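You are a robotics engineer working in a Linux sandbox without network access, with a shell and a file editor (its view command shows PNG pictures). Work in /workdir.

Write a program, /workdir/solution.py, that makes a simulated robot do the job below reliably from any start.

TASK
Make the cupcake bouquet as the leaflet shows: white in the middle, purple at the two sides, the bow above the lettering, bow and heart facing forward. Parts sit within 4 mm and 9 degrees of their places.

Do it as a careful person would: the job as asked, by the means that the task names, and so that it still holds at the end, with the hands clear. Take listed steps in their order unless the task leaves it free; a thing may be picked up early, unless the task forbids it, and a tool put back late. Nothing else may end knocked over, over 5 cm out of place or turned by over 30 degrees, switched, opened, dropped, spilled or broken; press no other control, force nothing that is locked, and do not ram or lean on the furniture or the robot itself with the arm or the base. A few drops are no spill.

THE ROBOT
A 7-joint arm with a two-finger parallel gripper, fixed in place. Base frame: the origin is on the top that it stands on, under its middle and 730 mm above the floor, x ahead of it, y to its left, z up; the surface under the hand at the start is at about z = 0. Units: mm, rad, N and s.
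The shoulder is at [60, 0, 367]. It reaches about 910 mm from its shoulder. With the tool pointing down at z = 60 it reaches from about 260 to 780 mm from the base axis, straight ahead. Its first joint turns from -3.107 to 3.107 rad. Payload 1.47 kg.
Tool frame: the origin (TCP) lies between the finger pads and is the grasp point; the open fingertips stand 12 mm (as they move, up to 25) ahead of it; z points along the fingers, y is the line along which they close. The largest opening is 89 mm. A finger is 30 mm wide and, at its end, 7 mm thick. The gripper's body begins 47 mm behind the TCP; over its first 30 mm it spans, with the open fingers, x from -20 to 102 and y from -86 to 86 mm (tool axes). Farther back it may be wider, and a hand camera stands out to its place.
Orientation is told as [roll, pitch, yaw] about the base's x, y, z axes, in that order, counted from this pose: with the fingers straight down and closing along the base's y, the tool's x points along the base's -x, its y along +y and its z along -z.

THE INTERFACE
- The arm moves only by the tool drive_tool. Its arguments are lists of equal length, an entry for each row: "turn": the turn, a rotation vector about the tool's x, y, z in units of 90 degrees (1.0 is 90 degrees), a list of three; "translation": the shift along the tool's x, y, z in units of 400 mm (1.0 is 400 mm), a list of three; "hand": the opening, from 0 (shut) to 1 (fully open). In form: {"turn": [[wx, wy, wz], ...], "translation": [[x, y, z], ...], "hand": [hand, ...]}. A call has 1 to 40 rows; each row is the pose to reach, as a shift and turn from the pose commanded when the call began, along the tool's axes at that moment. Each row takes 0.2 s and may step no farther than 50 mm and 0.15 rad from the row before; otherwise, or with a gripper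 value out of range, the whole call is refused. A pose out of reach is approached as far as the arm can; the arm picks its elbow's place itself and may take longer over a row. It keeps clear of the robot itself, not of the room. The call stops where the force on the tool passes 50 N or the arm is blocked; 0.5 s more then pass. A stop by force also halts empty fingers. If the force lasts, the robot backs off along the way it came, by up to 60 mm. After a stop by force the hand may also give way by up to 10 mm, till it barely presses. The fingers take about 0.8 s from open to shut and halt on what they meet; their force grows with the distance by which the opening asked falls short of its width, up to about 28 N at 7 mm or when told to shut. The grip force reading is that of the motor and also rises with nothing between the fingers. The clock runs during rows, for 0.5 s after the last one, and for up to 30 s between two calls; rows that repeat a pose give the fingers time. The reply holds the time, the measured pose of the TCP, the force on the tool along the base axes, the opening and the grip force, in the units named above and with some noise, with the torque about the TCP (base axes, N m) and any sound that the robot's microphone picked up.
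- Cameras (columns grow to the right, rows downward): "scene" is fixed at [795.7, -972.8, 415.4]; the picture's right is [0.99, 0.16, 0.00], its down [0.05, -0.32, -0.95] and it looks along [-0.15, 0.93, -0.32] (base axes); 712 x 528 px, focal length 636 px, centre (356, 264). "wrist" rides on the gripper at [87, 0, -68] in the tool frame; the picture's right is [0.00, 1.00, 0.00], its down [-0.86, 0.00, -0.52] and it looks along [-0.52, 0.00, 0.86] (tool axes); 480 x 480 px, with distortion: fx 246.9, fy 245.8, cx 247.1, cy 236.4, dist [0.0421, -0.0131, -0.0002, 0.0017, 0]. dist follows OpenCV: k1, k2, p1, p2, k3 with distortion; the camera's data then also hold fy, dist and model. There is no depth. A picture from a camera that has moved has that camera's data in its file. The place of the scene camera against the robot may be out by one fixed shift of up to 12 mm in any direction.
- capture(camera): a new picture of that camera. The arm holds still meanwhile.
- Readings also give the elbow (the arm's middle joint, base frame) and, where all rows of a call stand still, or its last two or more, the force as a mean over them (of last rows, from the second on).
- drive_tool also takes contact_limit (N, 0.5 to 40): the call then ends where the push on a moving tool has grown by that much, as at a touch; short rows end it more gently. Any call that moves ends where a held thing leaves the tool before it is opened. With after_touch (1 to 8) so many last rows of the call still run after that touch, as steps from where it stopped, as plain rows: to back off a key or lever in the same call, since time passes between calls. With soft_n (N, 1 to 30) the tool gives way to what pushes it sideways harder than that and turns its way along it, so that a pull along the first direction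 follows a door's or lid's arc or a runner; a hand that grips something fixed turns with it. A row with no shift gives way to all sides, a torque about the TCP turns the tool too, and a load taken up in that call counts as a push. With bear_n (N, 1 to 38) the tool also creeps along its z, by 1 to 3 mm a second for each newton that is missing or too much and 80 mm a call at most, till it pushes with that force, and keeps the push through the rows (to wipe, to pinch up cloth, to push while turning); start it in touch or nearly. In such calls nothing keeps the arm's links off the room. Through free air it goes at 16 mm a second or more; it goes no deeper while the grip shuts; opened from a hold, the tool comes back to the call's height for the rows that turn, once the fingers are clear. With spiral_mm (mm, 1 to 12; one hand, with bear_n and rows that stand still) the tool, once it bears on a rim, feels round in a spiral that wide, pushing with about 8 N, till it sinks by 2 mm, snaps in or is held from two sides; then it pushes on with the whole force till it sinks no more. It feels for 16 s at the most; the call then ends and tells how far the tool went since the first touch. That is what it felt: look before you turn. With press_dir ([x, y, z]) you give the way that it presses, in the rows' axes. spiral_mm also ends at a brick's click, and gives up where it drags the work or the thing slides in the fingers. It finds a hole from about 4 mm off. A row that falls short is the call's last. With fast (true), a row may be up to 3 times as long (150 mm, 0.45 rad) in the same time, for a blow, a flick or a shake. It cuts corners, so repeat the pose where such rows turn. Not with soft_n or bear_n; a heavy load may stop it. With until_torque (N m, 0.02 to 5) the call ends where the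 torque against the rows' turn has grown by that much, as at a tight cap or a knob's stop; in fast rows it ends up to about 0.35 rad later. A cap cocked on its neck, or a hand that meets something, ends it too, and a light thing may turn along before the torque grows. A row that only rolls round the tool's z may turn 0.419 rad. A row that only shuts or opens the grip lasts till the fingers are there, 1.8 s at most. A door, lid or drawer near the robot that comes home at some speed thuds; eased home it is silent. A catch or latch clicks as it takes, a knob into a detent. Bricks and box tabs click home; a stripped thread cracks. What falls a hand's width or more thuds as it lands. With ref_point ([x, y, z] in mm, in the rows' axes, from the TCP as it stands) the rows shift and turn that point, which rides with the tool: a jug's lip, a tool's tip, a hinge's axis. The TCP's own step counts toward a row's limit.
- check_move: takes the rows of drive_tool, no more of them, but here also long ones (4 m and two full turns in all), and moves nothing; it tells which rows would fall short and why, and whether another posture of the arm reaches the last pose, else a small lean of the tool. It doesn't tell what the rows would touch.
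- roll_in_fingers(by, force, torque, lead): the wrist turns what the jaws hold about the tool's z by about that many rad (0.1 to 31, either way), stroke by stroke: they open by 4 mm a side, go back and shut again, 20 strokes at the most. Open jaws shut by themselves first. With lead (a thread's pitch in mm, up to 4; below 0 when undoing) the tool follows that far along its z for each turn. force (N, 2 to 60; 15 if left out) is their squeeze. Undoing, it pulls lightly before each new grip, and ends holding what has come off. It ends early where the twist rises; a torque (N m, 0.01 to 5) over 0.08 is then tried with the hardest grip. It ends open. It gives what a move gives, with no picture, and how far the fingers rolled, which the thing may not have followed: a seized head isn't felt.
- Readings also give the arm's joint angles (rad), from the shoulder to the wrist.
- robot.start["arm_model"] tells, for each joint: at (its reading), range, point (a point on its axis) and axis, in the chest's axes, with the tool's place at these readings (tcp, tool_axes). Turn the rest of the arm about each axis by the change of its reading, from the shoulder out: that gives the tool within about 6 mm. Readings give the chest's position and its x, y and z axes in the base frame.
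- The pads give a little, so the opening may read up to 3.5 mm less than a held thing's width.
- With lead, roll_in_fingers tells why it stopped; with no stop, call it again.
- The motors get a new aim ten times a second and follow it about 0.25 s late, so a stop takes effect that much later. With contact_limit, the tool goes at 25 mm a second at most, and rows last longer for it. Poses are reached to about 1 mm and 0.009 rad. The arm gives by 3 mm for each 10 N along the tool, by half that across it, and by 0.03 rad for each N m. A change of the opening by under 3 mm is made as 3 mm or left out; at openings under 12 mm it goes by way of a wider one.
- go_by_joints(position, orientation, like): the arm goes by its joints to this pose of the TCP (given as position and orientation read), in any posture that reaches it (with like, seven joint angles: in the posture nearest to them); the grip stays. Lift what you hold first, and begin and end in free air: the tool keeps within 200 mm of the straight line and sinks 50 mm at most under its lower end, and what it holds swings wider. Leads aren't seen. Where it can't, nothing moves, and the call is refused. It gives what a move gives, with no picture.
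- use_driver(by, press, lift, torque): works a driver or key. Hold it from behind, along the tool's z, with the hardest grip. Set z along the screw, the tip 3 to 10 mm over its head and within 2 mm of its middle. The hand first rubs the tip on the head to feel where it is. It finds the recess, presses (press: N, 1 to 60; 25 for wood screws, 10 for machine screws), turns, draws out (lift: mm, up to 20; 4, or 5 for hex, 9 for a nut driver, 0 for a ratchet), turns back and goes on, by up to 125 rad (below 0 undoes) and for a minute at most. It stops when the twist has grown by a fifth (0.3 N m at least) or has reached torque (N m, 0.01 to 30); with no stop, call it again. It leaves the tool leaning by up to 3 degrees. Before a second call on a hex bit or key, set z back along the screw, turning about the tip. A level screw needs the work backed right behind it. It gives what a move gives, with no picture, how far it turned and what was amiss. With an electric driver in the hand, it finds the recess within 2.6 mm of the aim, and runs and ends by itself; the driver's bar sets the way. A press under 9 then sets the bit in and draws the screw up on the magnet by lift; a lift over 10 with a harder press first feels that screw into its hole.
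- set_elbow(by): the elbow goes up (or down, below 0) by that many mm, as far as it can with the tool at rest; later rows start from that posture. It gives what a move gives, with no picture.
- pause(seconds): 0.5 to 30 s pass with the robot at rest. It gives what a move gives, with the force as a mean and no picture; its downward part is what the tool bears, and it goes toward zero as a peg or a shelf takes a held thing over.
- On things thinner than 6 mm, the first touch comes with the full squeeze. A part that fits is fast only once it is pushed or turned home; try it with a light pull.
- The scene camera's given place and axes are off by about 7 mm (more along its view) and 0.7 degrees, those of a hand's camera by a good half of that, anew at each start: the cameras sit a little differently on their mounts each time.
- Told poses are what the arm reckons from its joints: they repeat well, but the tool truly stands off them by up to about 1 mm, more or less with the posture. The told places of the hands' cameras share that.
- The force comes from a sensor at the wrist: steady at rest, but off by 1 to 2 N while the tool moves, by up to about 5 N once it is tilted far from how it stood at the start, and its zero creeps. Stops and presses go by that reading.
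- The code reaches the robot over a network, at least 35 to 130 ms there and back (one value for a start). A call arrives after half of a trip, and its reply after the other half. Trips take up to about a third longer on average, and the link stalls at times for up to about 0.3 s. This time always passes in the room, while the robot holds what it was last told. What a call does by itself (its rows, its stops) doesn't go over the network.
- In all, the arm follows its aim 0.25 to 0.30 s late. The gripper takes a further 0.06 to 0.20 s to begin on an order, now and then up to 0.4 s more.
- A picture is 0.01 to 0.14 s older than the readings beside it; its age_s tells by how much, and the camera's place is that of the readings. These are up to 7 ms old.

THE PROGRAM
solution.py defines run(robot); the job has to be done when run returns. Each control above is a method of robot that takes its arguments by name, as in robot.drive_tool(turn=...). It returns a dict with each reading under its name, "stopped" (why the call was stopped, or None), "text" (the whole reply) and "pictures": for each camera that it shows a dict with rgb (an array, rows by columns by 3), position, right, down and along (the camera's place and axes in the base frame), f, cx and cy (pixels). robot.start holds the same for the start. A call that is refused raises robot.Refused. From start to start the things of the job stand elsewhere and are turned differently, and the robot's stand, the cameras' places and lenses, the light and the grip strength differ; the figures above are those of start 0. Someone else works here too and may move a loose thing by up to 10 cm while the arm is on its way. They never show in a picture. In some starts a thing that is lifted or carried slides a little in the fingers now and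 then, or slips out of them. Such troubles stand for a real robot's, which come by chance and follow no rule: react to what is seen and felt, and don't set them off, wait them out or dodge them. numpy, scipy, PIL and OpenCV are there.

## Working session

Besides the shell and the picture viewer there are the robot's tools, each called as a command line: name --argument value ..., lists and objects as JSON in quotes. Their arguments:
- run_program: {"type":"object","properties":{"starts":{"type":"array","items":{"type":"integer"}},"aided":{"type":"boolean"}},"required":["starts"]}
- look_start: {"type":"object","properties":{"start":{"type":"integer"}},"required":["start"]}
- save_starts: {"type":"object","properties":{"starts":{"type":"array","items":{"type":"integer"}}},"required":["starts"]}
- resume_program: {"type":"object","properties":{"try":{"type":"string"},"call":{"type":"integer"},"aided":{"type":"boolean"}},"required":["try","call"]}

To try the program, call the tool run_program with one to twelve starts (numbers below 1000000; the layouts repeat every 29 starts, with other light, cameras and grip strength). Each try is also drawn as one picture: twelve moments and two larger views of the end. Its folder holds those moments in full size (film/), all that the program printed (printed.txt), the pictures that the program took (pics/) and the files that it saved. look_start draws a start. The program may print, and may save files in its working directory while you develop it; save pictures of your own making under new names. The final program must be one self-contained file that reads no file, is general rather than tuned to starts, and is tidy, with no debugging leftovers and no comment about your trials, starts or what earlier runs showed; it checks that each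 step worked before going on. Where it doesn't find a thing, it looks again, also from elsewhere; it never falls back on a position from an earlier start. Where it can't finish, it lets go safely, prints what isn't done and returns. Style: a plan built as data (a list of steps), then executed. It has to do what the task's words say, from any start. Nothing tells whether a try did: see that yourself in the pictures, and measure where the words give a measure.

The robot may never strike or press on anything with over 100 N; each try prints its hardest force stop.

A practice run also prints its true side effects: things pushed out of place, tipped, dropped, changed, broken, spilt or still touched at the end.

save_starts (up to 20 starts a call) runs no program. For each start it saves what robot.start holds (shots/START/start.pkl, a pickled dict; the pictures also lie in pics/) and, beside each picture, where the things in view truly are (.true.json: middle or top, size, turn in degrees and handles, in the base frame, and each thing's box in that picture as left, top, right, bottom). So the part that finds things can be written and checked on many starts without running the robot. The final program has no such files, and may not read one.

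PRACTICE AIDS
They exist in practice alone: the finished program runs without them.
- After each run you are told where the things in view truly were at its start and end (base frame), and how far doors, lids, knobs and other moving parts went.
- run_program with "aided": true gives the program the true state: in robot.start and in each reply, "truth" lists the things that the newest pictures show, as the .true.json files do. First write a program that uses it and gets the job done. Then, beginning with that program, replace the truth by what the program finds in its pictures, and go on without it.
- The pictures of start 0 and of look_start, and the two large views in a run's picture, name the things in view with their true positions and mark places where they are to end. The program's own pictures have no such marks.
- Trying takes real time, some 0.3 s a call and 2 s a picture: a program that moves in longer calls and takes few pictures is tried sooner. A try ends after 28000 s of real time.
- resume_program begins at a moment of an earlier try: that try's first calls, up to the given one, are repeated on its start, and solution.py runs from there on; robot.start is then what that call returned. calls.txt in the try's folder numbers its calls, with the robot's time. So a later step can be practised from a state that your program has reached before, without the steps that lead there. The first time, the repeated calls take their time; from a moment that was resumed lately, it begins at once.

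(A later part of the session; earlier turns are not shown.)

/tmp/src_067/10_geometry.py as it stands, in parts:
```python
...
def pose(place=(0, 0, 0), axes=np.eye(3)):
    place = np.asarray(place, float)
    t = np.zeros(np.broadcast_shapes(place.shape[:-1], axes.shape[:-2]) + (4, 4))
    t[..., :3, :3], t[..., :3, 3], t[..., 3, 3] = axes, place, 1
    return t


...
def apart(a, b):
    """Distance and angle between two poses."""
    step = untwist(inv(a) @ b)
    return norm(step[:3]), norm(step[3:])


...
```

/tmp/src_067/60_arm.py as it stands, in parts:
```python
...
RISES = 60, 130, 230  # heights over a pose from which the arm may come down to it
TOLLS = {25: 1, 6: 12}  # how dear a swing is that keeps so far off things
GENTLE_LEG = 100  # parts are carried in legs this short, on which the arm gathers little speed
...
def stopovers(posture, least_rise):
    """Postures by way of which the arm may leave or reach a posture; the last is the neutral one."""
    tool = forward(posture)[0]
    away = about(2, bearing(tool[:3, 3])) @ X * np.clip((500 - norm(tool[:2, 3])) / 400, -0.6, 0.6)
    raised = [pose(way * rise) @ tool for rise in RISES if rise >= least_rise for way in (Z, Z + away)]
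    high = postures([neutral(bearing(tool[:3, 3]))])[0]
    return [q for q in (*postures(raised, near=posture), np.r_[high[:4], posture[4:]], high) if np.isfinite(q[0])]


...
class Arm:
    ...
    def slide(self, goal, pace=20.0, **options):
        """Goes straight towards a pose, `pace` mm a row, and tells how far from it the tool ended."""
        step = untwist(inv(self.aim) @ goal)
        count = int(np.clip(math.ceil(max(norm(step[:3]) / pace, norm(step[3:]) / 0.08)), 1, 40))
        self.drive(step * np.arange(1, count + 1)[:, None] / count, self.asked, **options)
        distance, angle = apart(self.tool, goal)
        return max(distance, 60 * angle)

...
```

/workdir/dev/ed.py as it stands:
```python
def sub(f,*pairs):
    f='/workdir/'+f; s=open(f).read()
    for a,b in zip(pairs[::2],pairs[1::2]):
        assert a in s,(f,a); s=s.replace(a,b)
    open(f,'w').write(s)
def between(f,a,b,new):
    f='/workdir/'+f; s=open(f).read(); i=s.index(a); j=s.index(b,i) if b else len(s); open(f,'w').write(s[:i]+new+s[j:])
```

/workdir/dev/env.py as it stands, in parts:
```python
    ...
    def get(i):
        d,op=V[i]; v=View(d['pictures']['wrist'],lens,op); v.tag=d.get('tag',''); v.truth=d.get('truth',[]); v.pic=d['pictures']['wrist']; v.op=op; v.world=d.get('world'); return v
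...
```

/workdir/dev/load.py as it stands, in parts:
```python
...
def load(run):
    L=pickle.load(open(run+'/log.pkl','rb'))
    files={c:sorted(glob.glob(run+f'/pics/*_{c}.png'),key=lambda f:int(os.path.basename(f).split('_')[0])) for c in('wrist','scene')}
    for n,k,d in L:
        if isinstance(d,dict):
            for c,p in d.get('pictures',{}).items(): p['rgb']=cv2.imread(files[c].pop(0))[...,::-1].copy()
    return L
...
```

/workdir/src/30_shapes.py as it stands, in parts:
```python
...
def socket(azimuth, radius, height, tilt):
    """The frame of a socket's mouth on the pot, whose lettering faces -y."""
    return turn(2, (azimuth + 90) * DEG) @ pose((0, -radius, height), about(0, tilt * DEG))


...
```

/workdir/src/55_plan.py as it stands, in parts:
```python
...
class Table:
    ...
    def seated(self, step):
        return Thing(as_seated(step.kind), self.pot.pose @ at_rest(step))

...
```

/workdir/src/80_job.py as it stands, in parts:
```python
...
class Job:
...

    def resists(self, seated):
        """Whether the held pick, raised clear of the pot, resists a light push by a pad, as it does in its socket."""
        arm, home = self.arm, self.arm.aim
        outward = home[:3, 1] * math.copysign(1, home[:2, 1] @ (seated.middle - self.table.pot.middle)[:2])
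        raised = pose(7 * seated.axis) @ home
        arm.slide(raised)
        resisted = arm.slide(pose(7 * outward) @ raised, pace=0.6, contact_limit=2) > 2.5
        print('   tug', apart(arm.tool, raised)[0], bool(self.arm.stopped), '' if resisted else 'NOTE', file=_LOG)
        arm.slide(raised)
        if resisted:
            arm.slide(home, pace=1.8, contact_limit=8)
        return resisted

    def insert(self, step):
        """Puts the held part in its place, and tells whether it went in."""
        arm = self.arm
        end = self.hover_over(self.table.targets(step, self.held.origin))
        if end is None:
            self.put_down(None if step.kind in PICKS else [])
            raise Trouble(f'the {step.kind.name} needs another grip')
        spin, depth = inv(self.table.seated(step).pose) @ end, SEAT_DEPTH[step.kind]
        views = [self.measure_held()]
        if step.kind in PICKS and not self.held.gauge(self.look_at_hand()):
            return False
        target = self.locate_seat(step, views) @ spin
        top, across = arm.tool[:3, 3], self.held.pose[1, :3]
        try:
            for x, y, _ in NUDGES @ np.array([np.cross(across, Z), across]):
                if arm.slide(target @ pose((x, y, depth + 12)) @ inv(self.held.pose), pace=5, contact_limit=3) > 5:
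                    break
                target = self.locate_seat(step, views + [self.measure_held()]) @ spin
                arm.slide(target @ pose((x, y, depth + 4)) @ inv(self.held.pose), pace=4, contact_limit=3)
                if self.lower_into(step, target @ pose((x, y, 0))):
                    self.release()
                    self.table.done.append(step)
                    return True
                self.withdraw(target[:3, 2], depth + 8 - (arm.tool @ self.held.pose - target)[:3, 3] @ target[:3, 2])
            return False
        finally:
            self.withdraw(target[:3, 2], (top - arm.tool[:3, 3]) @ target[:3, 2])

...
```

```bash
cd /workdir && python3 - <<'EOF'
import sys; sys.path.insert(0,'dev'); import ed
ed.sub('src/60_arm.py','TOLLS = {25: 1, 6: 12}','TOLLS = {25: 1, 6: 12, 2: 100}',
'''    raised = [pose(way * rise) @ tool for rise in RISES if rise >= least_rise for way in (Z, Z + away)]
''','''    ways = Z, Z + away, Z - tool[:3, 2] * (1, 1, 0)
    raised = [pose(way * rise) @ tool for rise in RISES if rise >= least_rise for way in ways]
''')
ed.between('src/80_job.py','    def resists(','    def insert(','''    def resists(self, seated):
        """Whether the held pick, raised clear of the pot, resists a light push by a pad, as it does in its socket."""
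        arm, home = self.arm, self.arm.aim
        outward = home[:3, 1] * math.copysign(1, home[:2, 1] @ (seated.middle - self.table.pot.middle)[:2])
        raised = pose(7 * seated.axis) @ home
        arm.slide(raised)
        for push in (7 * outward, -7 * outward):  # the second serves where the arm cannot make the first
            short = arm.slide(pose(push) @ raised, pace=0.6, contact_limit=2) > 2.5
            resisted = short and bool(arm.stopped)
            print('   tug', apart(arm.tool, raised)[0], bool(self.arm.stopped), '' if resisted else 'NOTE', file=_LOG)
            arm.slide(raised)
            if resisted or not short:
                break
        if resisted:
            arm.slide(home, pace=1.8, contact_limit=8)
        return resisted

''') if False else None
EOF
cat dev/ed.py; grep -h "out of reach" -r runs/072*/calls.txt | wc -l; cd dev; cat > a13.py <<'EOF'
from env import *
for run in sorted(glob.glob('/workdir/runs/0[5-7]*')):
    if os.path.exists(run+'/log.pkl') and run.split('/')[-1][:3]>'052':
        L=pickle.load(open(run+'/log.pkl','rb'))
        for i,(n,k,d) in enumerate(L):
            if isinstance(d,dict) and 'out of reach' in d.get('text',''): print(run[-12:],i,d['tag'].split('/')[-2],d['text'].split('can:')[1].split('\n')[0][-75:],d.get('stopped'))
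EOF
python3 a13.py | tail -30
```

```text
def sub(f,*pairs):
    f='/workdir/'+f; s=open(f).read()
    for a,b in zip(pairs[::2],pairs[1::2]):
        assert a in s,(f,a); s=s.replace(a,b)
    open(f,'w').write(s)
def between(f,a,b,new):
    f='/workdir/'+f; s=open(f).read(); i=s.index(a); j=s.index(b,i) if b else len(s); open(f,'w').write(s[:i]+new+s[j:])
0
054_start122 462 swing 1 (row 1: the arm would meet the robot's body; short by 5.0 mm and 0.0 rad) None
054_start122 465 swing 1 (row 1: the arm would meet the robot's body; short by 5.0 mm and 0.0 rad) None
054_start122 468 swing 1 (row 1: the arm would meet the robot's body; short by 5.0 mm and 0.0 rad) None
054_start122 471 swing 1 (row 1: the arm would meet the robot's body; short by 5.0 mm and 0.0 rad) None
054_start122 474 swing 1 (row 1: the arm would meet the robot's body; short by 5.0 mm and 0.0 rad) None
054_start122 477 swing 1 (row 1: the arm would meet the robot's body; short by 5.0 mm and 0.0 rad) None
054_start122 480 swing 1 (row 1: the arm would meet the robot's body; short by 5.0 mm and 0.0 rad) None
054_start122 483 swing 1 (row 1: the arm would meet the robot's body; short by 5.0 mm and 0.0 rad) None
054_start122 486 swing 1 (row 1: the arm would meet the robot's body; short by 5.0 mm and 0.0 rad) None
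054_start122 489 swing 1 (row 1: the arm would meet the robot's body; short by 5.0 mm and 0.0 rad) None
054_start122 492 swing 1 (row 1: the arm would meet the robot's body; short by 5.0 mm and 0.0 rad) None
054_start122 495 swing 1 (row 1: the arm would meet the robot's body; short by 5.0 mm and 0.0 rad) None
054_start122 498 swing 1 (row 1: the arm would meet the robot's body; short by 5.0 mm and 0.0 rad) None
054_start122 501 swing 1 (row 1: the arm would meet the robot's body; short by 5.0 mm and 0.0 rad) None
054_start122 504 swing 1 (row 1: the arm would meet the robot's body; short by 5.0 mm and 0.0 rad) None
054_start122 507 swing 1 (row 1: the arm would meet the robot's body; short by 5.0 mm and 0.0 rad) None
054_start122 510 swing 1 (row 1: the arm would meet the robot's body; short by 5.0 mm and 0.0 rad) None
054_start122 513 swing 1 (row 1: the arm would meet the robot's body; short by 5.0 mm and 0.0 rad) None
054_start122 516 swing 1 (row 1: the arm would meet the robot's body; short by 5.0 mm and 0.0 rad) None
055_start152 332 withdraw 1 (row 1: the arm would meet the robot's body; short by 8.0 mm and 0.0 rad) None
056_start103 326 close_on 9 (row 9: the arm would meet the robot's body; short by 3.0 mm and 0.0 rad) None
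056_start105 328 close_on 9 (row 9: the arm would meet the robot's body; short by 3.0 mm and 0.0 rad) None
059_start150 15 _drop  row 3 (row 3: the arm is stretched; short by 9.0 mm and 0.0 rad) None
059_start150 17 _drop  row 3 (row 3: the arm is stretched; short by 7.0 mm and 0.0 rad) None
060_start150 15 _drop  row 3 (row 3: the arm is stretched; short by 10.0 mm and 0.0 rad) None
066_start153 381 close_on 8 (row 8: the arm would meet the robot's body; short by 4.0 mm and 0.0 rad) None
068_start192 367 close_on 9 (row 9: the arm would meet the robot's body; short by 6.0 mm and 0.0 rad) None
071_start196 314 close_on 2 (row 2: the arm would meet the robot's body; short by 4.0 mm and 0.0 rad) None
072_start214 588 lower_into  (row 10: the arm would meet the robot's body; short by 1.0 mm and 0.0 rad) None
072_start214 600 resists  (row 12: the arm would meet the robot's body; short by 3.0 mm and 0.0 rad) None
```

```bash
cd /workdir; ls src dev | head -80; wc -l src/*; cat src/80_job*
```

```text
dev:
a1.py
a10.py
a11.py
a12.py
a13.py
a2.py
a3.py
a4.py
a5.py
a6.py
a7.py
a8.py
a9.py
b1.py
b2.py
b3.py
b4.py
b5.py
b6.py
base0.py
brief.sh
build.sh
c1.py
c2.py
c3.py
c4.py
calls.py
cam0.py
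d1.py
e1.py
e2.py
e3.py
e4.py
e5.py
ed.py
env.py
f1.py
f2.py
f3.py
g1.py
g2.py
g3.py
h1.py
h2.py
h3.py
h4.py
h5.py
h6.py
h7.py
h8.py
k.py
k1.py
k2.py
k3.py
k4.py
k5.py
k6.py
k7.py
k8.py
kin0.py
load.py
log.sh
m1.py
m2.py
m3.py
mkr.py
mkr2.py
mkx.py
mky.py
mkz.sh
mont.py
p1.py
p2.py
r1.py
r2.py
r3.py
r4.py
r5.py
rec.py
    92 src/10_geometry.py
   109 src/20_kinematics.py
   157 src/30_shapes.py
   350 src/40_vision.py
   203 src/50_search.py
   166 src/55_plan.py
   172 src/60_arm.py
   185 src/70_grips.py
   631 src/80_job.py
  2065 total


# ---------------------------------------------------------------- doing the job

ATTEMPTS = 8
REGRIPS = 6, 100, 100  # the cost of setting a part down and taking it again, time after time
TOUCH = {kind: dict(contact_limit=3) if kind in CUPCAKES else dict(contact_limit=8, soft_n=1.8) for kind in HOLDS}

Choice = namedtuple('Choice', 'cost thing useful')


def camera_at(eye, sight, up):
    return pose(eye, axes_along(sight, np.cross(sight, up)))


def sweep(start, shift):
    """Camera poses that cover the table: along an inner ring and back along an outer one."""
    rings = [(480, 470, -26, np.linspace(-100, 80, 5)), (490, 550, 11, np.linspace(75, -105, 7))]
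    cameras = []
    for radius, height, lean, azimuths in rings:
        for azimuth in azimuths[::-1] if start > 0 else azimuths:
            outward = about(2, (azimuth + shift) * DEG) @ X
            sight = outward * math.sin(lean * DEG) - Z * math.cos(lean * DEG)
            cameras.append(camera_at(SHOULDER * X + radius * outward + height * Z, sight, outward))
    return cameras


def stand(thing, views, others, reach):
    """A part fitted as standing quite upright, with its score."""
    axes = axes_along(Z, thing.pose[:3, 0] + 1e-3 * X)
    start, spread = Thing(thing.kind, pose(thing.middle - thing.kind.middle, axes)), UPRIGHT.copy()
    if not on_pot(thing):
        low, high = FLOORS[thing.kind]
        start.pose[2, 3], spread[2] = np.clip(start.pose[2, 3], low, high), 0.15 + (high - low) / 6
    return best_fit([start], views, others, spread, reach)


def refit(thing, views, others):
    """A loose part as close views show it, with its score. Nearly upright is taken for quite upright."""
    fits = [best_fit([thing], views, others, LOOSE / 2, reach) for reach in (3, 6)]
    if thing.tilt < 25 * DEG:
        fits += [stand(thing, views, others, reach) for reach in (3, 6)]
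    if max(score for _, score in fits) < SURE:
        fits.append(settle(thing.kind, thing.middle, views, others, lowest(thing) - 10 if on_pot(thing) else 0))
    seen, score = max(fits, key=lambda pair: pair[1])
    if seen.kind is CUP and seen.tilt > 25 * DEG:  # its bowl has the same outline either way up
        flipped = Thing(CUP, seen.pose @ pose(2 * CUP.middle, about(0, math.pi)))
        seen, score = best_fit([seen, flipped], views, others, LOOSE / 2, 3)
    if seen.tilt < (6 if seen.kind is CUP or on_pot(seen) else 19) * DEG:
        seen, _ = stand(seen, views, others, 4)
    return seen, score


class Held:
    """A part in the fingers: its pose in the tool's frame, its shape as the pads squeeze it, and where it was."""

    def __init__(self, origin, view, hold, at, opening):
        self.origin, self.kind, self.hold, self.pose = origin, origin.kind, hold, at
        self.sighting = view, origin.pose
        self.squeeze = inv(at) @ np.diag([1, 1 if self.kind in PICKS else opening / hold.width, 1, 1]) @ at

    def thing(self, tool, seated=False):
        parts = [part.moved(self.squeeze) for part in (as_seated(self.kind) if seated else self.kind).parts]
        return Thing(Kind(self.kind.name, parts, self.kind.middle[2]), tool @ self.pose)

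    def follow(self, view, seated):
        """Finds how a cup or cupcake has moved in the fingers, and gives the score of how it is then seen.

        An outline alone is easily misread, most of all along the line of sight, so it counts only if it differs
        plainly. The swirl on a cupcake tells more surely whether and how far it has moved.
        """
        def tried(shift, pitch, spread, reach):
            guess = Thing(start.kind, frame @ pose(shift, about(1, pitch)) @ inv(frame) @ start.pose)
            return best_fit([guess], [view], [], spread, reach, frame)

        def merit(found):
            return found[1] - min(0.4 * apart(found[0].pose, start.pose)[1], 0.12)

        start = self.thing(view.tool, seated)
        frame = pose(start.middle, axes_along(start.middle - view.eye, view.tool[:3, 0]))
        front, (old_view, old_pose) = frame @ pose(-15 * Z), self.sighting
        shift = drift(old_view, old_pose @ inv(start.pose) @ front, view, front) if self.kind in CUPCAKES else None
        seen, score = steady = tried(0 * X, 0, (1, 0.4, 0.05, 0.005, 0.04, 0.005), 4)
        if shift is None:
            pitches = (0,) if score > 0.7 else (-0.9, -0.6, -0.3, -0.12, 0, 0.12, 0.3, 0.6, 0.9)
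            slid = max((tried(across * X, pitch, (3, 0.4, 4, 0.005, 0.12 if pitch else 0.03, 0.005), 6)
                        for across in (-6, 0, 6) for pitch in pitches), key=merit)
            slid[0].pose = pose(-1.3 * frame[:3, 2]) @ slid[0].pose  # rounded edges make a part look farther off
            across, _, along = apply(inv(frame), slid[0].middle)
            way = math.hypot(across, (0.3 if seated else 0.6) * along, 15 * apart(slid[0].pose, start.pose)[1])
            seen, score = slid if way > 3 and merit(slid) > 1.12 * merit(steady) else steady
            moved = score > FAINT and max(norm(seen.middle - start.middle), apart(seen.pose, start.pose)[0]) > 1
        elif moved := norm(shift * (1, 0, 0.35)) > 1.8:
            seen, score = max((tried(shift + 15 * math.sin(pitch) * X, pitch, (0.7, 0.4, 2, 0.005, 0.05, 0.005), 4)
                               for pitch in np.linspace(-0.3, 0.3, 7)), key=merit)
        print('   held', f'{score:.2f}', moved * (seen.middle - start.middle) @ view.tool[:3, :3], moved * untwist(seen.pose @ inv(start.pose))[3:] @ view.tool[:3, :3] / DEG, 'NOTE' if moved and norm(seen.middle - start.middle) > 2.5 * (shift is None) else '', file=_LOG)
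        if moved:
            self.pose = inv(view.tool) @ seen.pose
        self.sighting = view, view.tool @ self.pose
        return score

    def gauge(self, view):
        """Finds how a pick has moved in the fingers, and tells whether it is now known where its stick ends.

        Its outline tells how it has slid or, if held by its edges, rolled; the stick's end tells how it has swivelled.
        """
        start = self.thing(view.tool)
        if self.hold is HOLDS[self.kind][0]:
            frame = pose(start.middle, axes_along(start.middle - view.eye, view.tool[:3, 0]))
            moves, spread = pose(np.outer((0, -7, 7), X)), (4, 0.4, 1, 0.005, 0.005, 0.005)
        else:
            frame = start.pose @ pose(self.kind.middle)
            moves, spread = turn(1, np.array((0, -0.2, 0.2))), (1, 3, 3, 0.02, 0.1, 0.03)
        guesses = [Thing(self.kind, at) for at in frame @ moves @ inv(frame) @ start.pose]
        slid, score = best_fit(guesses, [view], [], spread, 6, frame)
        pivot = pose(slid.middle, view.tool[:3, :3])
        swivels = pivot @ turn(1, np.linspace(-0.4, 0.4, 161)) @ inv(pivot)
        swivelled = max((Thing(self.kind, at) for at in swivels @ slid.pose), key=lambda pick: stick_end(pick, view))
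        end_shows = stick_end(swivelled, view) > 0.55
        seen = swivelled if end_shows else slid
        moved = score > FAINT and max(apart(seen.pose, start.pose)[0], norm(seen.middle - start.middle)) > 2.5
        print('   gauge', f'{score:.2f} {stick_end(swivelled, view):.2f}', (inv(start.pose) @ seen.pose)[:3, 3], apply(inv(start.pose), seen.middle) - self.kind.middle, 'NOTE' if moved else '', file=_LOG)
        if moved:
            self.pose = inv(view.tool) @ seen.pose
        return end_shows or not moved

    def balls(self):
        return np.array([np.r_[apply(self.pose, z * Z), radius] for z, radius in BULK[self.kind]])


class Job:
    def __init__(self, robot):
        self.robot, self.arm, self.table = robot, Arm(robot), Table()
        self.mount = inv(self.arm.tool) @ camera_pose(robot.start['pictures']['wrist'])
        self.lens = self.held = self.lost = None
        self.sweep_shifts = itertools.cycle((0, 15, -12, 8, -6))  # in degrees: each sweep looks from elsewhere
        self.work, self.failed = None, []  # tool poses: the latest aim, and those that led to trouble
        self.pot_stayed = False  # it seemed to have moved during this step, but close views denied that

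    # looking

    def picture(self):
        return self.robot.capture(camera='wrist')['pictures']['wrist']

    def view(self, picture):
        view = View(picture, self.lens, self.arm.opening)
        return view.without([self.held.thing(view.tool)]) if self.held else view

    def look(self):
        return self.view(self.picture())

    def look_at_hand(self):
        return View(self.picture(), self.lens, self.arm.opening)

    def sweep_pictures(self):
        start, shift = bearing(self.arm.tool[:3, 3]), next(self.sweep_shifts)
        self.stand_back()
        pictures = []
        for posture in postures(np.array(sweep(start, shift)) @ inv(self.mount), samples=181):
            with contextlib.suppress(NoWay):
                self.go(posture)
                pictures.append(self.picture())
        return pictures

    def views_of(self, point, distance, slant, count):
        """Views of a point from several sides, each from the handiest pose that is clear."""
        views = []
        for side in around(count) + bearing(point) + math.pi:
            sights = [about(2, side + turned) @ about(1, math.pi - slant * share * DEG) @ Z
                      for turned in (0, -0.5, 0.5) for share in (1, 0.4, -0.4)]
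            tools = np.array([camera_at(point - sight * (distance + back), sight, about(2, side + math.pi + roll) @ X)
                              for back in (0, 50, 120) for sight in sights for roll in around(12)]) @ inv(self.mount)
            q = postures(tools)
            tools, q = tools[np.isfinite(q[:, 0])], q[np.isfinite(q[:, 0])]
            astray = norm((tools @ self.mount)[:, :3, 3] - point + sights[0] * distance, axis=1)
            cost = awkwardness(q) + astray / 40 + tools[:, :2, 0] @ sights[0][:2]
            cost[clearance(*robot_balls(q, self.hand()), self.table.things()) < 30] = np.inf
            if np.isfinite(cost).any():
                with contextlib.suppress(NoWay):
                    self.go(q[cost.argmin()])
                    views.append(self.look())
        return views

    def close_views(self, thing):
        return self.views_of(thing.middle, 190, 30, 3)

    def begin(self):
        """Finds everything on the table and calibrates the camera, on the fingers and then on the pot."""
        table = self.table
        self.arm.slide(pose(Z * max(400 - self.arm.tool[2, 3], 0)) @ self.arm.tool, pace=40)
        pictures = [self.robot.start['pictures']['wrist']] + self.sweep_pictures()
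        self.lens = lens_from_fingers(pictures, self.mount)
        views = [self.view(picture) for picture in pictures]
        table.update(views)
        if not table.pot:
            self.find_missing()
        views += self.inspect_pot()
        agreeing = [view for view in views
                    if view.shows(table.pot.middle) and table.pot_stands_at(table.pot.pose, [view])]
        table.pot = fit(table.pot, agreeing, table.around_pot(), FLAT, 6, calibrate=True)
        table.refine(table.loose + [table.rack], views)
        self.find_missing()

    def find_missing(self, near=None):
        """Looks again, first around a place and then over the whole table, until nothing is missing."""
        held = self.held.kind if self.held else None
        if not held and self.arm.opening < 50:
            self.stand_back()
            self.arm.grip(FULL_OPENING)  # shut fingers hide the middle of the picture
        if near is not None:
            self.table.update(self.views_of(np.r_[near[:2], 40], 380, 20, 3), held)
        for _ in range(2):
            if self.table.missing(held):
                self.table.update([self.view(picture) for picture in self.sweep_pictures()], held)

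    def inspect_pot(self):
        """Places the pot from close views, and gives those views."""
        table = self.table
        for _ in range(3):
            if not table.pot:
                break
            views = self.views_of(table.pot.middle + 25 * Z, 200 if table.done else 170, 24, 3)
            table.update_pot(views)
            table.update_pot(views[-1:])
            views = [view for view in views if not table.gone(table.pot, [view], table.things(but=table.pot))]
            pot = fit(Thing(table.bouquet(), table.pot.pose), views, table.around_pot(), FLAT, 5)
            if len(views) > 1 and all(table.pot_stands_at(pot.pose, [view]) for view in views):
                table.pot.pose = pot.pose
                return views
            if not views:
                self.find_missing(table.pot.middle)
        raise Trouble('the pot was not found')

    # moving

    def hand(self):
        """Balls that fill the hand and what it holds."""
        balls = hand_balls(self.arm.opening)
        return np.r_[balls, self.held.balls()] if self.held else balls

    def go(self, posture):
        for _ in range(4):
            if self.arm.travel(posture, self.hand(), self.table.things(), carrying=bool(self.held)):
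                return
            if not self.held:
                break
            self.measure_held()
        raise Trouble('the arm was stopped on its way')

    def go_to_work(self, hover, tool):
        """Goes to the posture from which a tool pose is reached."""
        self.work = tool
        self.go(hover)

    def stand_back(self):
        self.go(postures([neutral(bearing(self.arm.tool[:3, 3]))])[0])

    def withdraw(self, direction, distance):
        """Goes straight away, carrying on after stops that a sliding part causes."""
        goal = pose(direction * distance) @ self.arm.tool
        for _ in range(3):
            if self.arm.slide(goal, pace=12) < 5 or not self.arm.stopped:
                return

    # taking a part

    def choose(self, things, targets):
        """The thing that is easiest to bring to one of the target poses, with the grips that would do.

        Things close to the pot go first, before the bouquet grows over them.
        """
        def effort(choice):
            return choice.cost - 20 * (norm((choice.thing.middle - self.table.pot.middle)[:2]) < 160)

        obstacles = self.table.things(but=things[0] if on_pot(things[0]) else None)
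        useful = functools.cache(functools.partial(useful_grips, things[0].kind, targets, obstacles, self.failed))
< truncated lines 368-415 >
...ls the way down around a part, centres on it by a last look, shuts the fingers and gives that view."""
        arm = self.arm
        arm.slide(thing.pose @ grip.tool @ pose(-45 * Z))
        if arm.slide(thing.pose @ grip.tool, pace=5, contact_limit=5) > 2.5:
            raise Trouble(f'the hand did not get to the {thing.kind.name}')
        view = self.look()
        self.sight(thing, views + [view])
        distance, angle = apart(arm.tool, thing.pose @ grip.tool)
        if distance > 7 or angle > 10 * DEG:
            raise Trouble(f'the {thing.kind.name} has shifted')
        if distance > 1.2 or angle > 1.5 * DEG:
            arm.slide(thing.pose @ grip.tool, pace=3, contact_limit=5)
        for opening in grip.hold.squeeze:
            arm.grip(opening)
        arm.await_steady_grip()
        if abs(arm.opening - grip.hold.width + 1) > 4 and thing.kind not in CUPCAKES:
            raise Trouble(f'the fingers missed the {thing.kind.name}')
        return view

    def take(self, thing, useful):
        arm = self.arm
        grip, views = self.approach(thing, useful)
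        try:
            view = self.close_on(thing, grip, views)
        except Trouble:
            arm.grip(grip.opening)
            self.withdraw(-arm.tool[:3, 2], HOVER)
            raise
        self.table.forget(thing)
        off_centre = (inv(arm.tool) @ thing.pose @ grip.tool)[:3, 3] * (1, 0, 1)
        self.held = Held(thing, view, grip.hold, pose(off_centre) @ inv(grip.tool), arm.opening)
        for stroke in lifts(thing, arm.tool, hand_balls(arm.opening), self.table.things()):
            print('   lift NOTE', stroke, file=_LOG) if stroke[:2].any() else 0
            self.withdraw(unit(stroke), norm(stroke))
        self.measure_held()

    def measure_held(self, seated=False):
        """Sees how the part sits in the fingers, and gives the view, in which it is then masked out.

        A pick is only felt to be there; it is gauged where nothing hides its stick.
        """
        arm, kind = self.arm, self.held.kind
        view = self.look_at_hand()
        score = 0 if kind in PICKS else self.held.follow(view, seated)
        seen = self.held.thing(view.tool)
        felt = arm.grip_force > 0.45 and (kind in CUPCAKES or arm.opening > arm.asked + 2)
        if not felt and (kind not in CUPCAKES or score < FAINT):
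            self.held = None
            raise Lost(kind, seen.middle)
        return view.without([seen])

    def gauge_pick(self):
        """Measures the held pick over the rack, against whose wood its stick shows, unless its head hides that."""
        pick = self.held.thing(np.eye(4))
        if self.table.rack and angle_between(pick.axis, self.mount[:3, 3] - pick.middle) > 30 * DEG:
            if self.hover_over(self.table.rack.pose @ pose(block((0, 35), (0, -15), [10]))) is not None:
                self.held.gauge(self.look_at_hand())

    def fetch(self, step):
        """Takes a part for a step. One that is hard to bring to its place is first set down in a handier way."""
        table, kind = self.table, step.kind
        for regrip in REGRIPS[1:] if kind in PICKS else REGRIPS:
            if not any(thing.kind is kind for thing in table.loose):
                self.find_missing()
            things = [thing for thing in table.loose if thing.kind is kind]
            things = [thing for thing in things if on_pot(thing)] or things
            if not things:
                raise Trouble(f'no {kind.name} was found')
            direct = self.choose(things, table.targets(step, things[0]))
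            if direct.cost > regrip + 4 and self.set_aside(things, direct.useful, direct.cost - regrip):
                continue
            if direct.thing:
                return self.take(direct.thing, direct.useful)
            for thing in things:
                self.sight(thing, self.close_views(thing))
                if kind in PICKS and abs(thing.axis[2]) < 0.4 and not on_pot(thing):
                    self.draw_in(thing)
            break
        raise Trouble(f'no {kind.name} can be gripped')

    def draw_in(self, pick):
        """Draws a fallen pick towards the robot, if there is room, with the fingertips pressed on its head."""
        arm, drag = self.arm, best_drag(pick, self.table.things(but=pick))
        if drag:
            arm.grip(DRAG_OPENING)
            self.go(drag.posture)
            if arm.slide(drag.tool, pace=4, contact_limit=3) < 12:
                arm.bear(-Z, bear_n=3)
                arm.bear(-Z, drag.stroke, bear_n=3)
            self.withdraw(Z, HOVER)
            self.table.forget(pick)
            raise Lost(pick.kind, pick.middle + drag.stroke)

    def set_aside(self, things, useful, budget):
        """Puts one of the things where a useful grip can take it, if that is worth it, and tells whether it did."""
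        kind = things[0].kind
        for tilt in SET_DOWN[kind]:
            rests = lying_poses(kind, self.table.free_spot(), tilt)
            rests = [at for at in rests if self.grip_for(Thing(kind, at), useful)] or rests
            choice = self.choose(things, rests)
            if choice.cost < budget:
                self.take(choice.thing, choice.useful)
                self.put_down(rests)
                return True
        return False

    # putting a part in its place

    def locate_seat(self, step, views):
        """Where a step's part has to go as these views see it, which cancels what the arm is off by just here."""
        table = self.table
        others = table.things(but=table.pot)
        pot = fit(table.pot, views, others, (1.5, 1.5, 0.5, 0.002, 0.002, 0.012), 5)
        print('   pot', round(evidence(Thing(table.bouquet(), pot.pose), views[-1:], table.around_pot()), 2), untwist(inv(table.pot.pose) @ pot.pose) / (1, 1, 1, DEG, DEG, DEG), file=_LOG)
        if not table.pot_stands_at(pot.pose, views[-1:]) or apart(pot.pose, table.pot.pose)[0] > 3:
            if not self.pot_stayed:
                raise Lost(POT, table.pot.middle)
            pot = table.pot
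        if step.kind not in CUPCAKES:
            return pot.pose @ seat(step)
        under = Step(1, CUP, step.socket)
        cup = fit(Thing(CUP, pot.pose @ seat(under)), views, table.things(but=under), (1, 1, 0.3, 0.01, 0.01, 0.01), 3)
        return cup.pose @ inv(seat(under)) @ seat(step)

    def hover_over(self, targets):
        """Carries the held part over the handiest of the targets, and gives the pose that it is to take, or None."""
        grip = inv(self.held.pose)
        ends, (costs,), (hovers,) = placings(self.held.kind, grip[None], self.held.hold.width, targets,
                                             self.table.things(), self.failed)
        costs += 0.15 * norm(hovers - self.arm.joints, axis=1)
        if not np.isfinite(costs).any():
            return None
        best = np.nanargmin(costs)
        self.go_to_work(hovers[best], ends[best] @ grip)
        return ends[best]

    def lower_into(self, step, target):
        """Lowers the held part into its place and tells whether it went in.

        A stem that lands on the socket's rim is let slide down the chamfer.
        """
        arm, axis = self.arm, target[:3, 2]

        def height():
            return (arm.tool @ self.held.pose - target)[:3, 3] @ axis

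        arm.slide(target @ inv(self.held.pose), pace=1.8, **TOUCH[step.kind])
        if step.kind not in CUPCAKES and height() > 12:
            self.measure_held()
            arm.bear(-axis, bear_n=5, soft_n=1.2)
            arm.slide(pose(-height() * axis) @ arm.tool, pace=1.8, **TOUCH[step.kind])
        self.measure_held(seated=True)
        if step.kind in PICKS:
            return height() < 12 and self.resists(self.table.seated(step))
        foot = arm.tool @ self.held.pose
        return height() < 3.5 and apart(foot, target)[0] < 7 and angle_between(foot[:3, 2], axis) < 10 * DEG

    def resists(self, seated):
        """Whether the held pick, raised clear of the pot, resists a light push by a pad, as it does in its socket."""
        arm, home = self.arm, self.arm.aim
        outward = home[:3, 1] * math.copysign(1, home[:2, 1] @ (seated.middle - self.table.pot.middle)[:2])
        raised = pose(7 * seated.axis) @ home
        arm.slide(raised)
        resisted = arm.slide(pose(7 * outward) @ raised, pace=0.6, contact_limit=2) > 2.5
        print('   tug', apart(arm.tool, raised)[0], bool(self.arm.stopped), '' if resisted else 'NOTE', file=_LOG)
        arm.slide(raised)
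        if resisted:
            arm.slide(home, pace=1.8, contact_limit=8)
        return resisted

    def insert(self, step):
        """Puts the held part in its place, and tells whether it went in."""
        arm = self.arm
        end = self.hover_over(self.table.targets(step, self.held.origin))
        if end is None:
            self.put_down(None if step.kind in PICKS else [])
            raise Trouble(f'the {step.kind.name} needs another grip')
        spin, depth = inv(self.table.seated(step).pose) @ end, SEAT_DEPTH[step.kind]
        views = [self.measure_held()]
        if step.kind in PICKS and not self.held.gauge(self.look_at_hand()):
            return False
        target = self.locate_seat(step, views) @ spin
        top, across = arm.tool[:3, 3], self.held.pose[1, :3]
        try:
            for x, y, _ in NUDGES @ np.array([np.cross(across, Z), across]):
                if arm.slide(target @ pose((x, y, depth + 12)) @ inv(self.held.pose), pace=5, contact_limit=3) > 5:
                    break
                target = self.locate_seat(step, views + [self.measure_held()]) @ spin
                arm.slide(target @ pose((x, y, depth + 4)) @ inv(self.held.pose), pace=4, contact_limit=3)
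                if self.lower_into(step, target @ pose((x, y, 0))):
                    self.release()
                    self.table.done.append(step)
                    return True
                self.withdraw(target[:3, 2], depth + 8 - (arm.tool @ self.held.pose - target)[:3, 3] @ target[:3, 2])
            return False
        finally:
            self.withdraw(target[:3, 2], (top - arm.tool[:3, 3]) @ target[:3, 2])

    def put_down(self, targets=None):
        """Puts the held part at one of the target poses or back where it stood; failing that, on a free spot."""
        kind, origin = self.held.kind, self.held.origin
        home = [origin.pose] if origin.tilt < 12 * DEG and not on_pot(origin) else []
        spare = [lying_poses(kind, self.table.free_spot(), tilt) for tilt in SET_DOWN[kind]]
        for poses in filter(None, [home if targets is None else targets, *spare]):
            end = self.hover_over(poses)
            if end is not None:
                self.measure_held()
                return self.let_down(end @ inv(self.held.pose))
        raise Trouble(f'the {kind.name} cannot be set down')

    def let_down(self, goal):
        """Lowers the tool towards a pose until the held part touches, and leaves the part there."""
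        self.arm.slide(goal, pace=2, **TOUCH[self.held.kind])
        self.table.loose.append(Thing(self.held.kind, self.arm.tool @ self.held.pose))
        self.release()
        self.withdraw(Z, HOVER)

    def release(self):
        self.arm.grip(self.held.hold.width + RELEASE)
        self.held = None

    # checking

    def sits_right(self, step, views):
        wanted = self.table.seated(step)
        seen, score = best_fit([wanted], views, self.table.things(but=step), LOOSE / 4, 5)
        print('   seat', step.kind.name, step.socket, len(views), f'score {score:.2f} tilt {angle_between(seen.axis, wanted.axis) / DEG:.1f} {apart(seen.pose, wanted.pose)[1] / DEG:.1f}', apply(inv(wanted.pose), seen.middle) - seen.kind.middle, '' if score > LIKELY and in_place(seen, wanted) else 'NOTE', file=_LOG)
        return score > LIKELY and in_place(seen, wanted)

    def check_seat(self, step, views):
        """Makes sure that a step's part sits in its place; if further views deny it, the part is sought anew."""
        if not self.sits_right(step, views) and not self.sits_right(step, self.inspect_pot()):
            self.table.done.remove(step)
            raise Lost(step.kind, self.table.seated(step).middle)

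    def review(self):
        views = self.inspect_pot()
        for step in [step for step in self.table.done if step.kind is not CUP]:
            self.check_seat(step, views)

    # working through the plan

    def recover(self):
        """Seeks what was last found to be gone."""
        lost, self.lost = self.lost, None
        self.pot_stayed = False
        if lost and lost.kind is POT:
            self.inspect_pot()
            self.pot_stayed = norm(self.table.pot.middle - lost.place) < 2
        elif lost:
            self.find_missing(lost.place)

    def attempt(self, step):
        if self.held and self.held.kind is not step.kind:
            self.put_down()
        if not self.held:
            self.fetch(step)
        if not self.insert(step):
            if step.kind in PICKS:
                self.gauge_pick()
            raise Trouble(f'the {step.kind.name} did not go in')
        self.check_seat(step, [self.look()])

    def next_step(self, plan, failures):
        """Stage follows stage; a step that fails waits until the others of its stage have had their turn."""
        def urgency(step):
            return step.stage, bool(self.held) and self.held.kind is not step.kind, failures[step] // 2

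        return min((step for step in plan if step not in self.table.done), key=urgency, default=None)

    def execute(self, plan):
        failures = Counter()
        while True:
            step = self.work = None
            try:
                self.recover()
                step = self.next_step(plan, failures)
                if not step:
                    return self.review()
                self.attempt(step)
            except Trouble as trouble:
                self.lost = trouble if isinstance(trouble, Lost) else None
                if self.work is not None:
                    self.failed.append((self.work, trouble.blame))
                failures[step] += 1
                if failures[step] == ATTEMPTS:
                    raise

    def finish(self):
        """Leaves the hand empty and clear of everything."""
        with contextlib.suppress(Trouble):
            if self.held:
                self.put_down()
        if self.held:
            self.let_down(pose(-lowest(self.held.thing(self.arm.tool)) * Z) @ self.arm.tool)
        with contextlib.suppress(Trouble):
            self.stand_back()


def run(robot):
    job = Job(robot)
    try:
        job.begin()
        job.execute(PLAN)
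    except (Trouble, robot.Refused) as trouble:
        left = [f'{step.kind.name} ({step.socket})' for step in PLAN if step not in job.table.done]
        print(f'Stopped because {trouble}. Not done: {", ".join(left) or "the last check"}.')
    job.finish()
```

```bash
cd /workdir; sed -n 272,330p src/80_job.py
```

```text
        def effort(choice):
            return choice.cost - 20 * (norm((choice.thing.middle - self.table.pot.middle)[:2]) < 160)

        obstacles = self.table.things(but=things[0] if on_pot(things[0]) else None)
        useful = functools.cache(functools.partial(useful_grips, things[0].kind, targets, obstacles, self.failed))
        choices = [Choice(grip.cost, thing, useful) for thing in things if (grip := self.grip_for(thing, useful))]
        return min(choices, key=effort, default=Choice(np.inf, None, useful))

    def grip_for(self, thing, useful):
        return best_grip(thing, useful, self.mount[:3, 3], self.table.things(but=thing), self.failed)

    def sight(self, thing, views):
        """Brings the pose of a loose part up to date from close views."""
        others = self.table.things(but=thing)
        seen, score = refit(thing, views, others)
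        if score < LIKELY or self.table.gone(seen, views[-1:], others):
            self.table.forget(thing)
            raise Lost(thing.kind, thing.middle)
        across = thing.pose[:3, 0]
        if thing.kind in PICKS:
            across = seen.pose[:3, 0] * math.copysign(1, seen.pose[:3, 0] @ across)
        thing.pose = pose(seen.pose[:3, 3], axes_along(seen.axis, across))  # of all that look alike, the least turned
        return score

    def approach(self, thing, useful):
        """Brings the open hand over a part, looks at it and its neighbours, and gives the grip and the views."""
        table, views = self.table, []
        if thing.tilt > 12 * DEG:
            views = self.close_views(thing)
            self.sight(thing, views)
        for _ in range(3):
            grip = self.grip_for(thing, useful)
            if not grip:
                break
            print('   grip', f'cost {grip.cost:.1f} w {grip.hold.width} open {grip.opening} lean {math.asin(-grip.tool[2, 0]) / DEG:.0f}', grip.posture, file=_LOG)
            self.arm.grip(grip.opening)
            self.go_to_work(grip.posture, thing.pose @ grip.tool)
            views.append(self.look())
            self.sight(thing, views)
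            nearby = [other for other in table.loose + [table.rack]
                      if other and other is not thing and norm(other.middle - thing.middle) < 130 + other.kind.radius]
            for other in nearby:
                if table.gone(other, views[-1:], table.things(but=other)):
                    table.forget(other)
                    raise Lost(other.kind, other.middle)
            (cost,), _ = taking_costs(thing, grip.tool[None], grip.opening, self.mount[:3, 3], table.things(but=thing))
            distance, angle = apart(self.arm.tool, thing.pose @ grip.tool @ pose(-HOVER * Z))
            if cost < np.inf and distance < 20 and angle < 12 * DEG:
                return grip, views
        raise Trouble(f'the {thing.kind.name} cannot be gripped')

    def close_on(self, thing, grip, views):
        """Feels the way down around a part, centres on it by a last look, shuts the fingers and gives that view."""
        arm = self.arm
        arm.slide(thing.pose @ grip.tool @ pose(-45 * Z))
        if arm.slide(thing.pose @ grip.tool, pace=5, contact_limit=5) > 2.5:
            raise Trouble(f'the hand did not get to the {thing.kind.name}')
        view = self.look()
        self.sight(thing, views + [view])
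```

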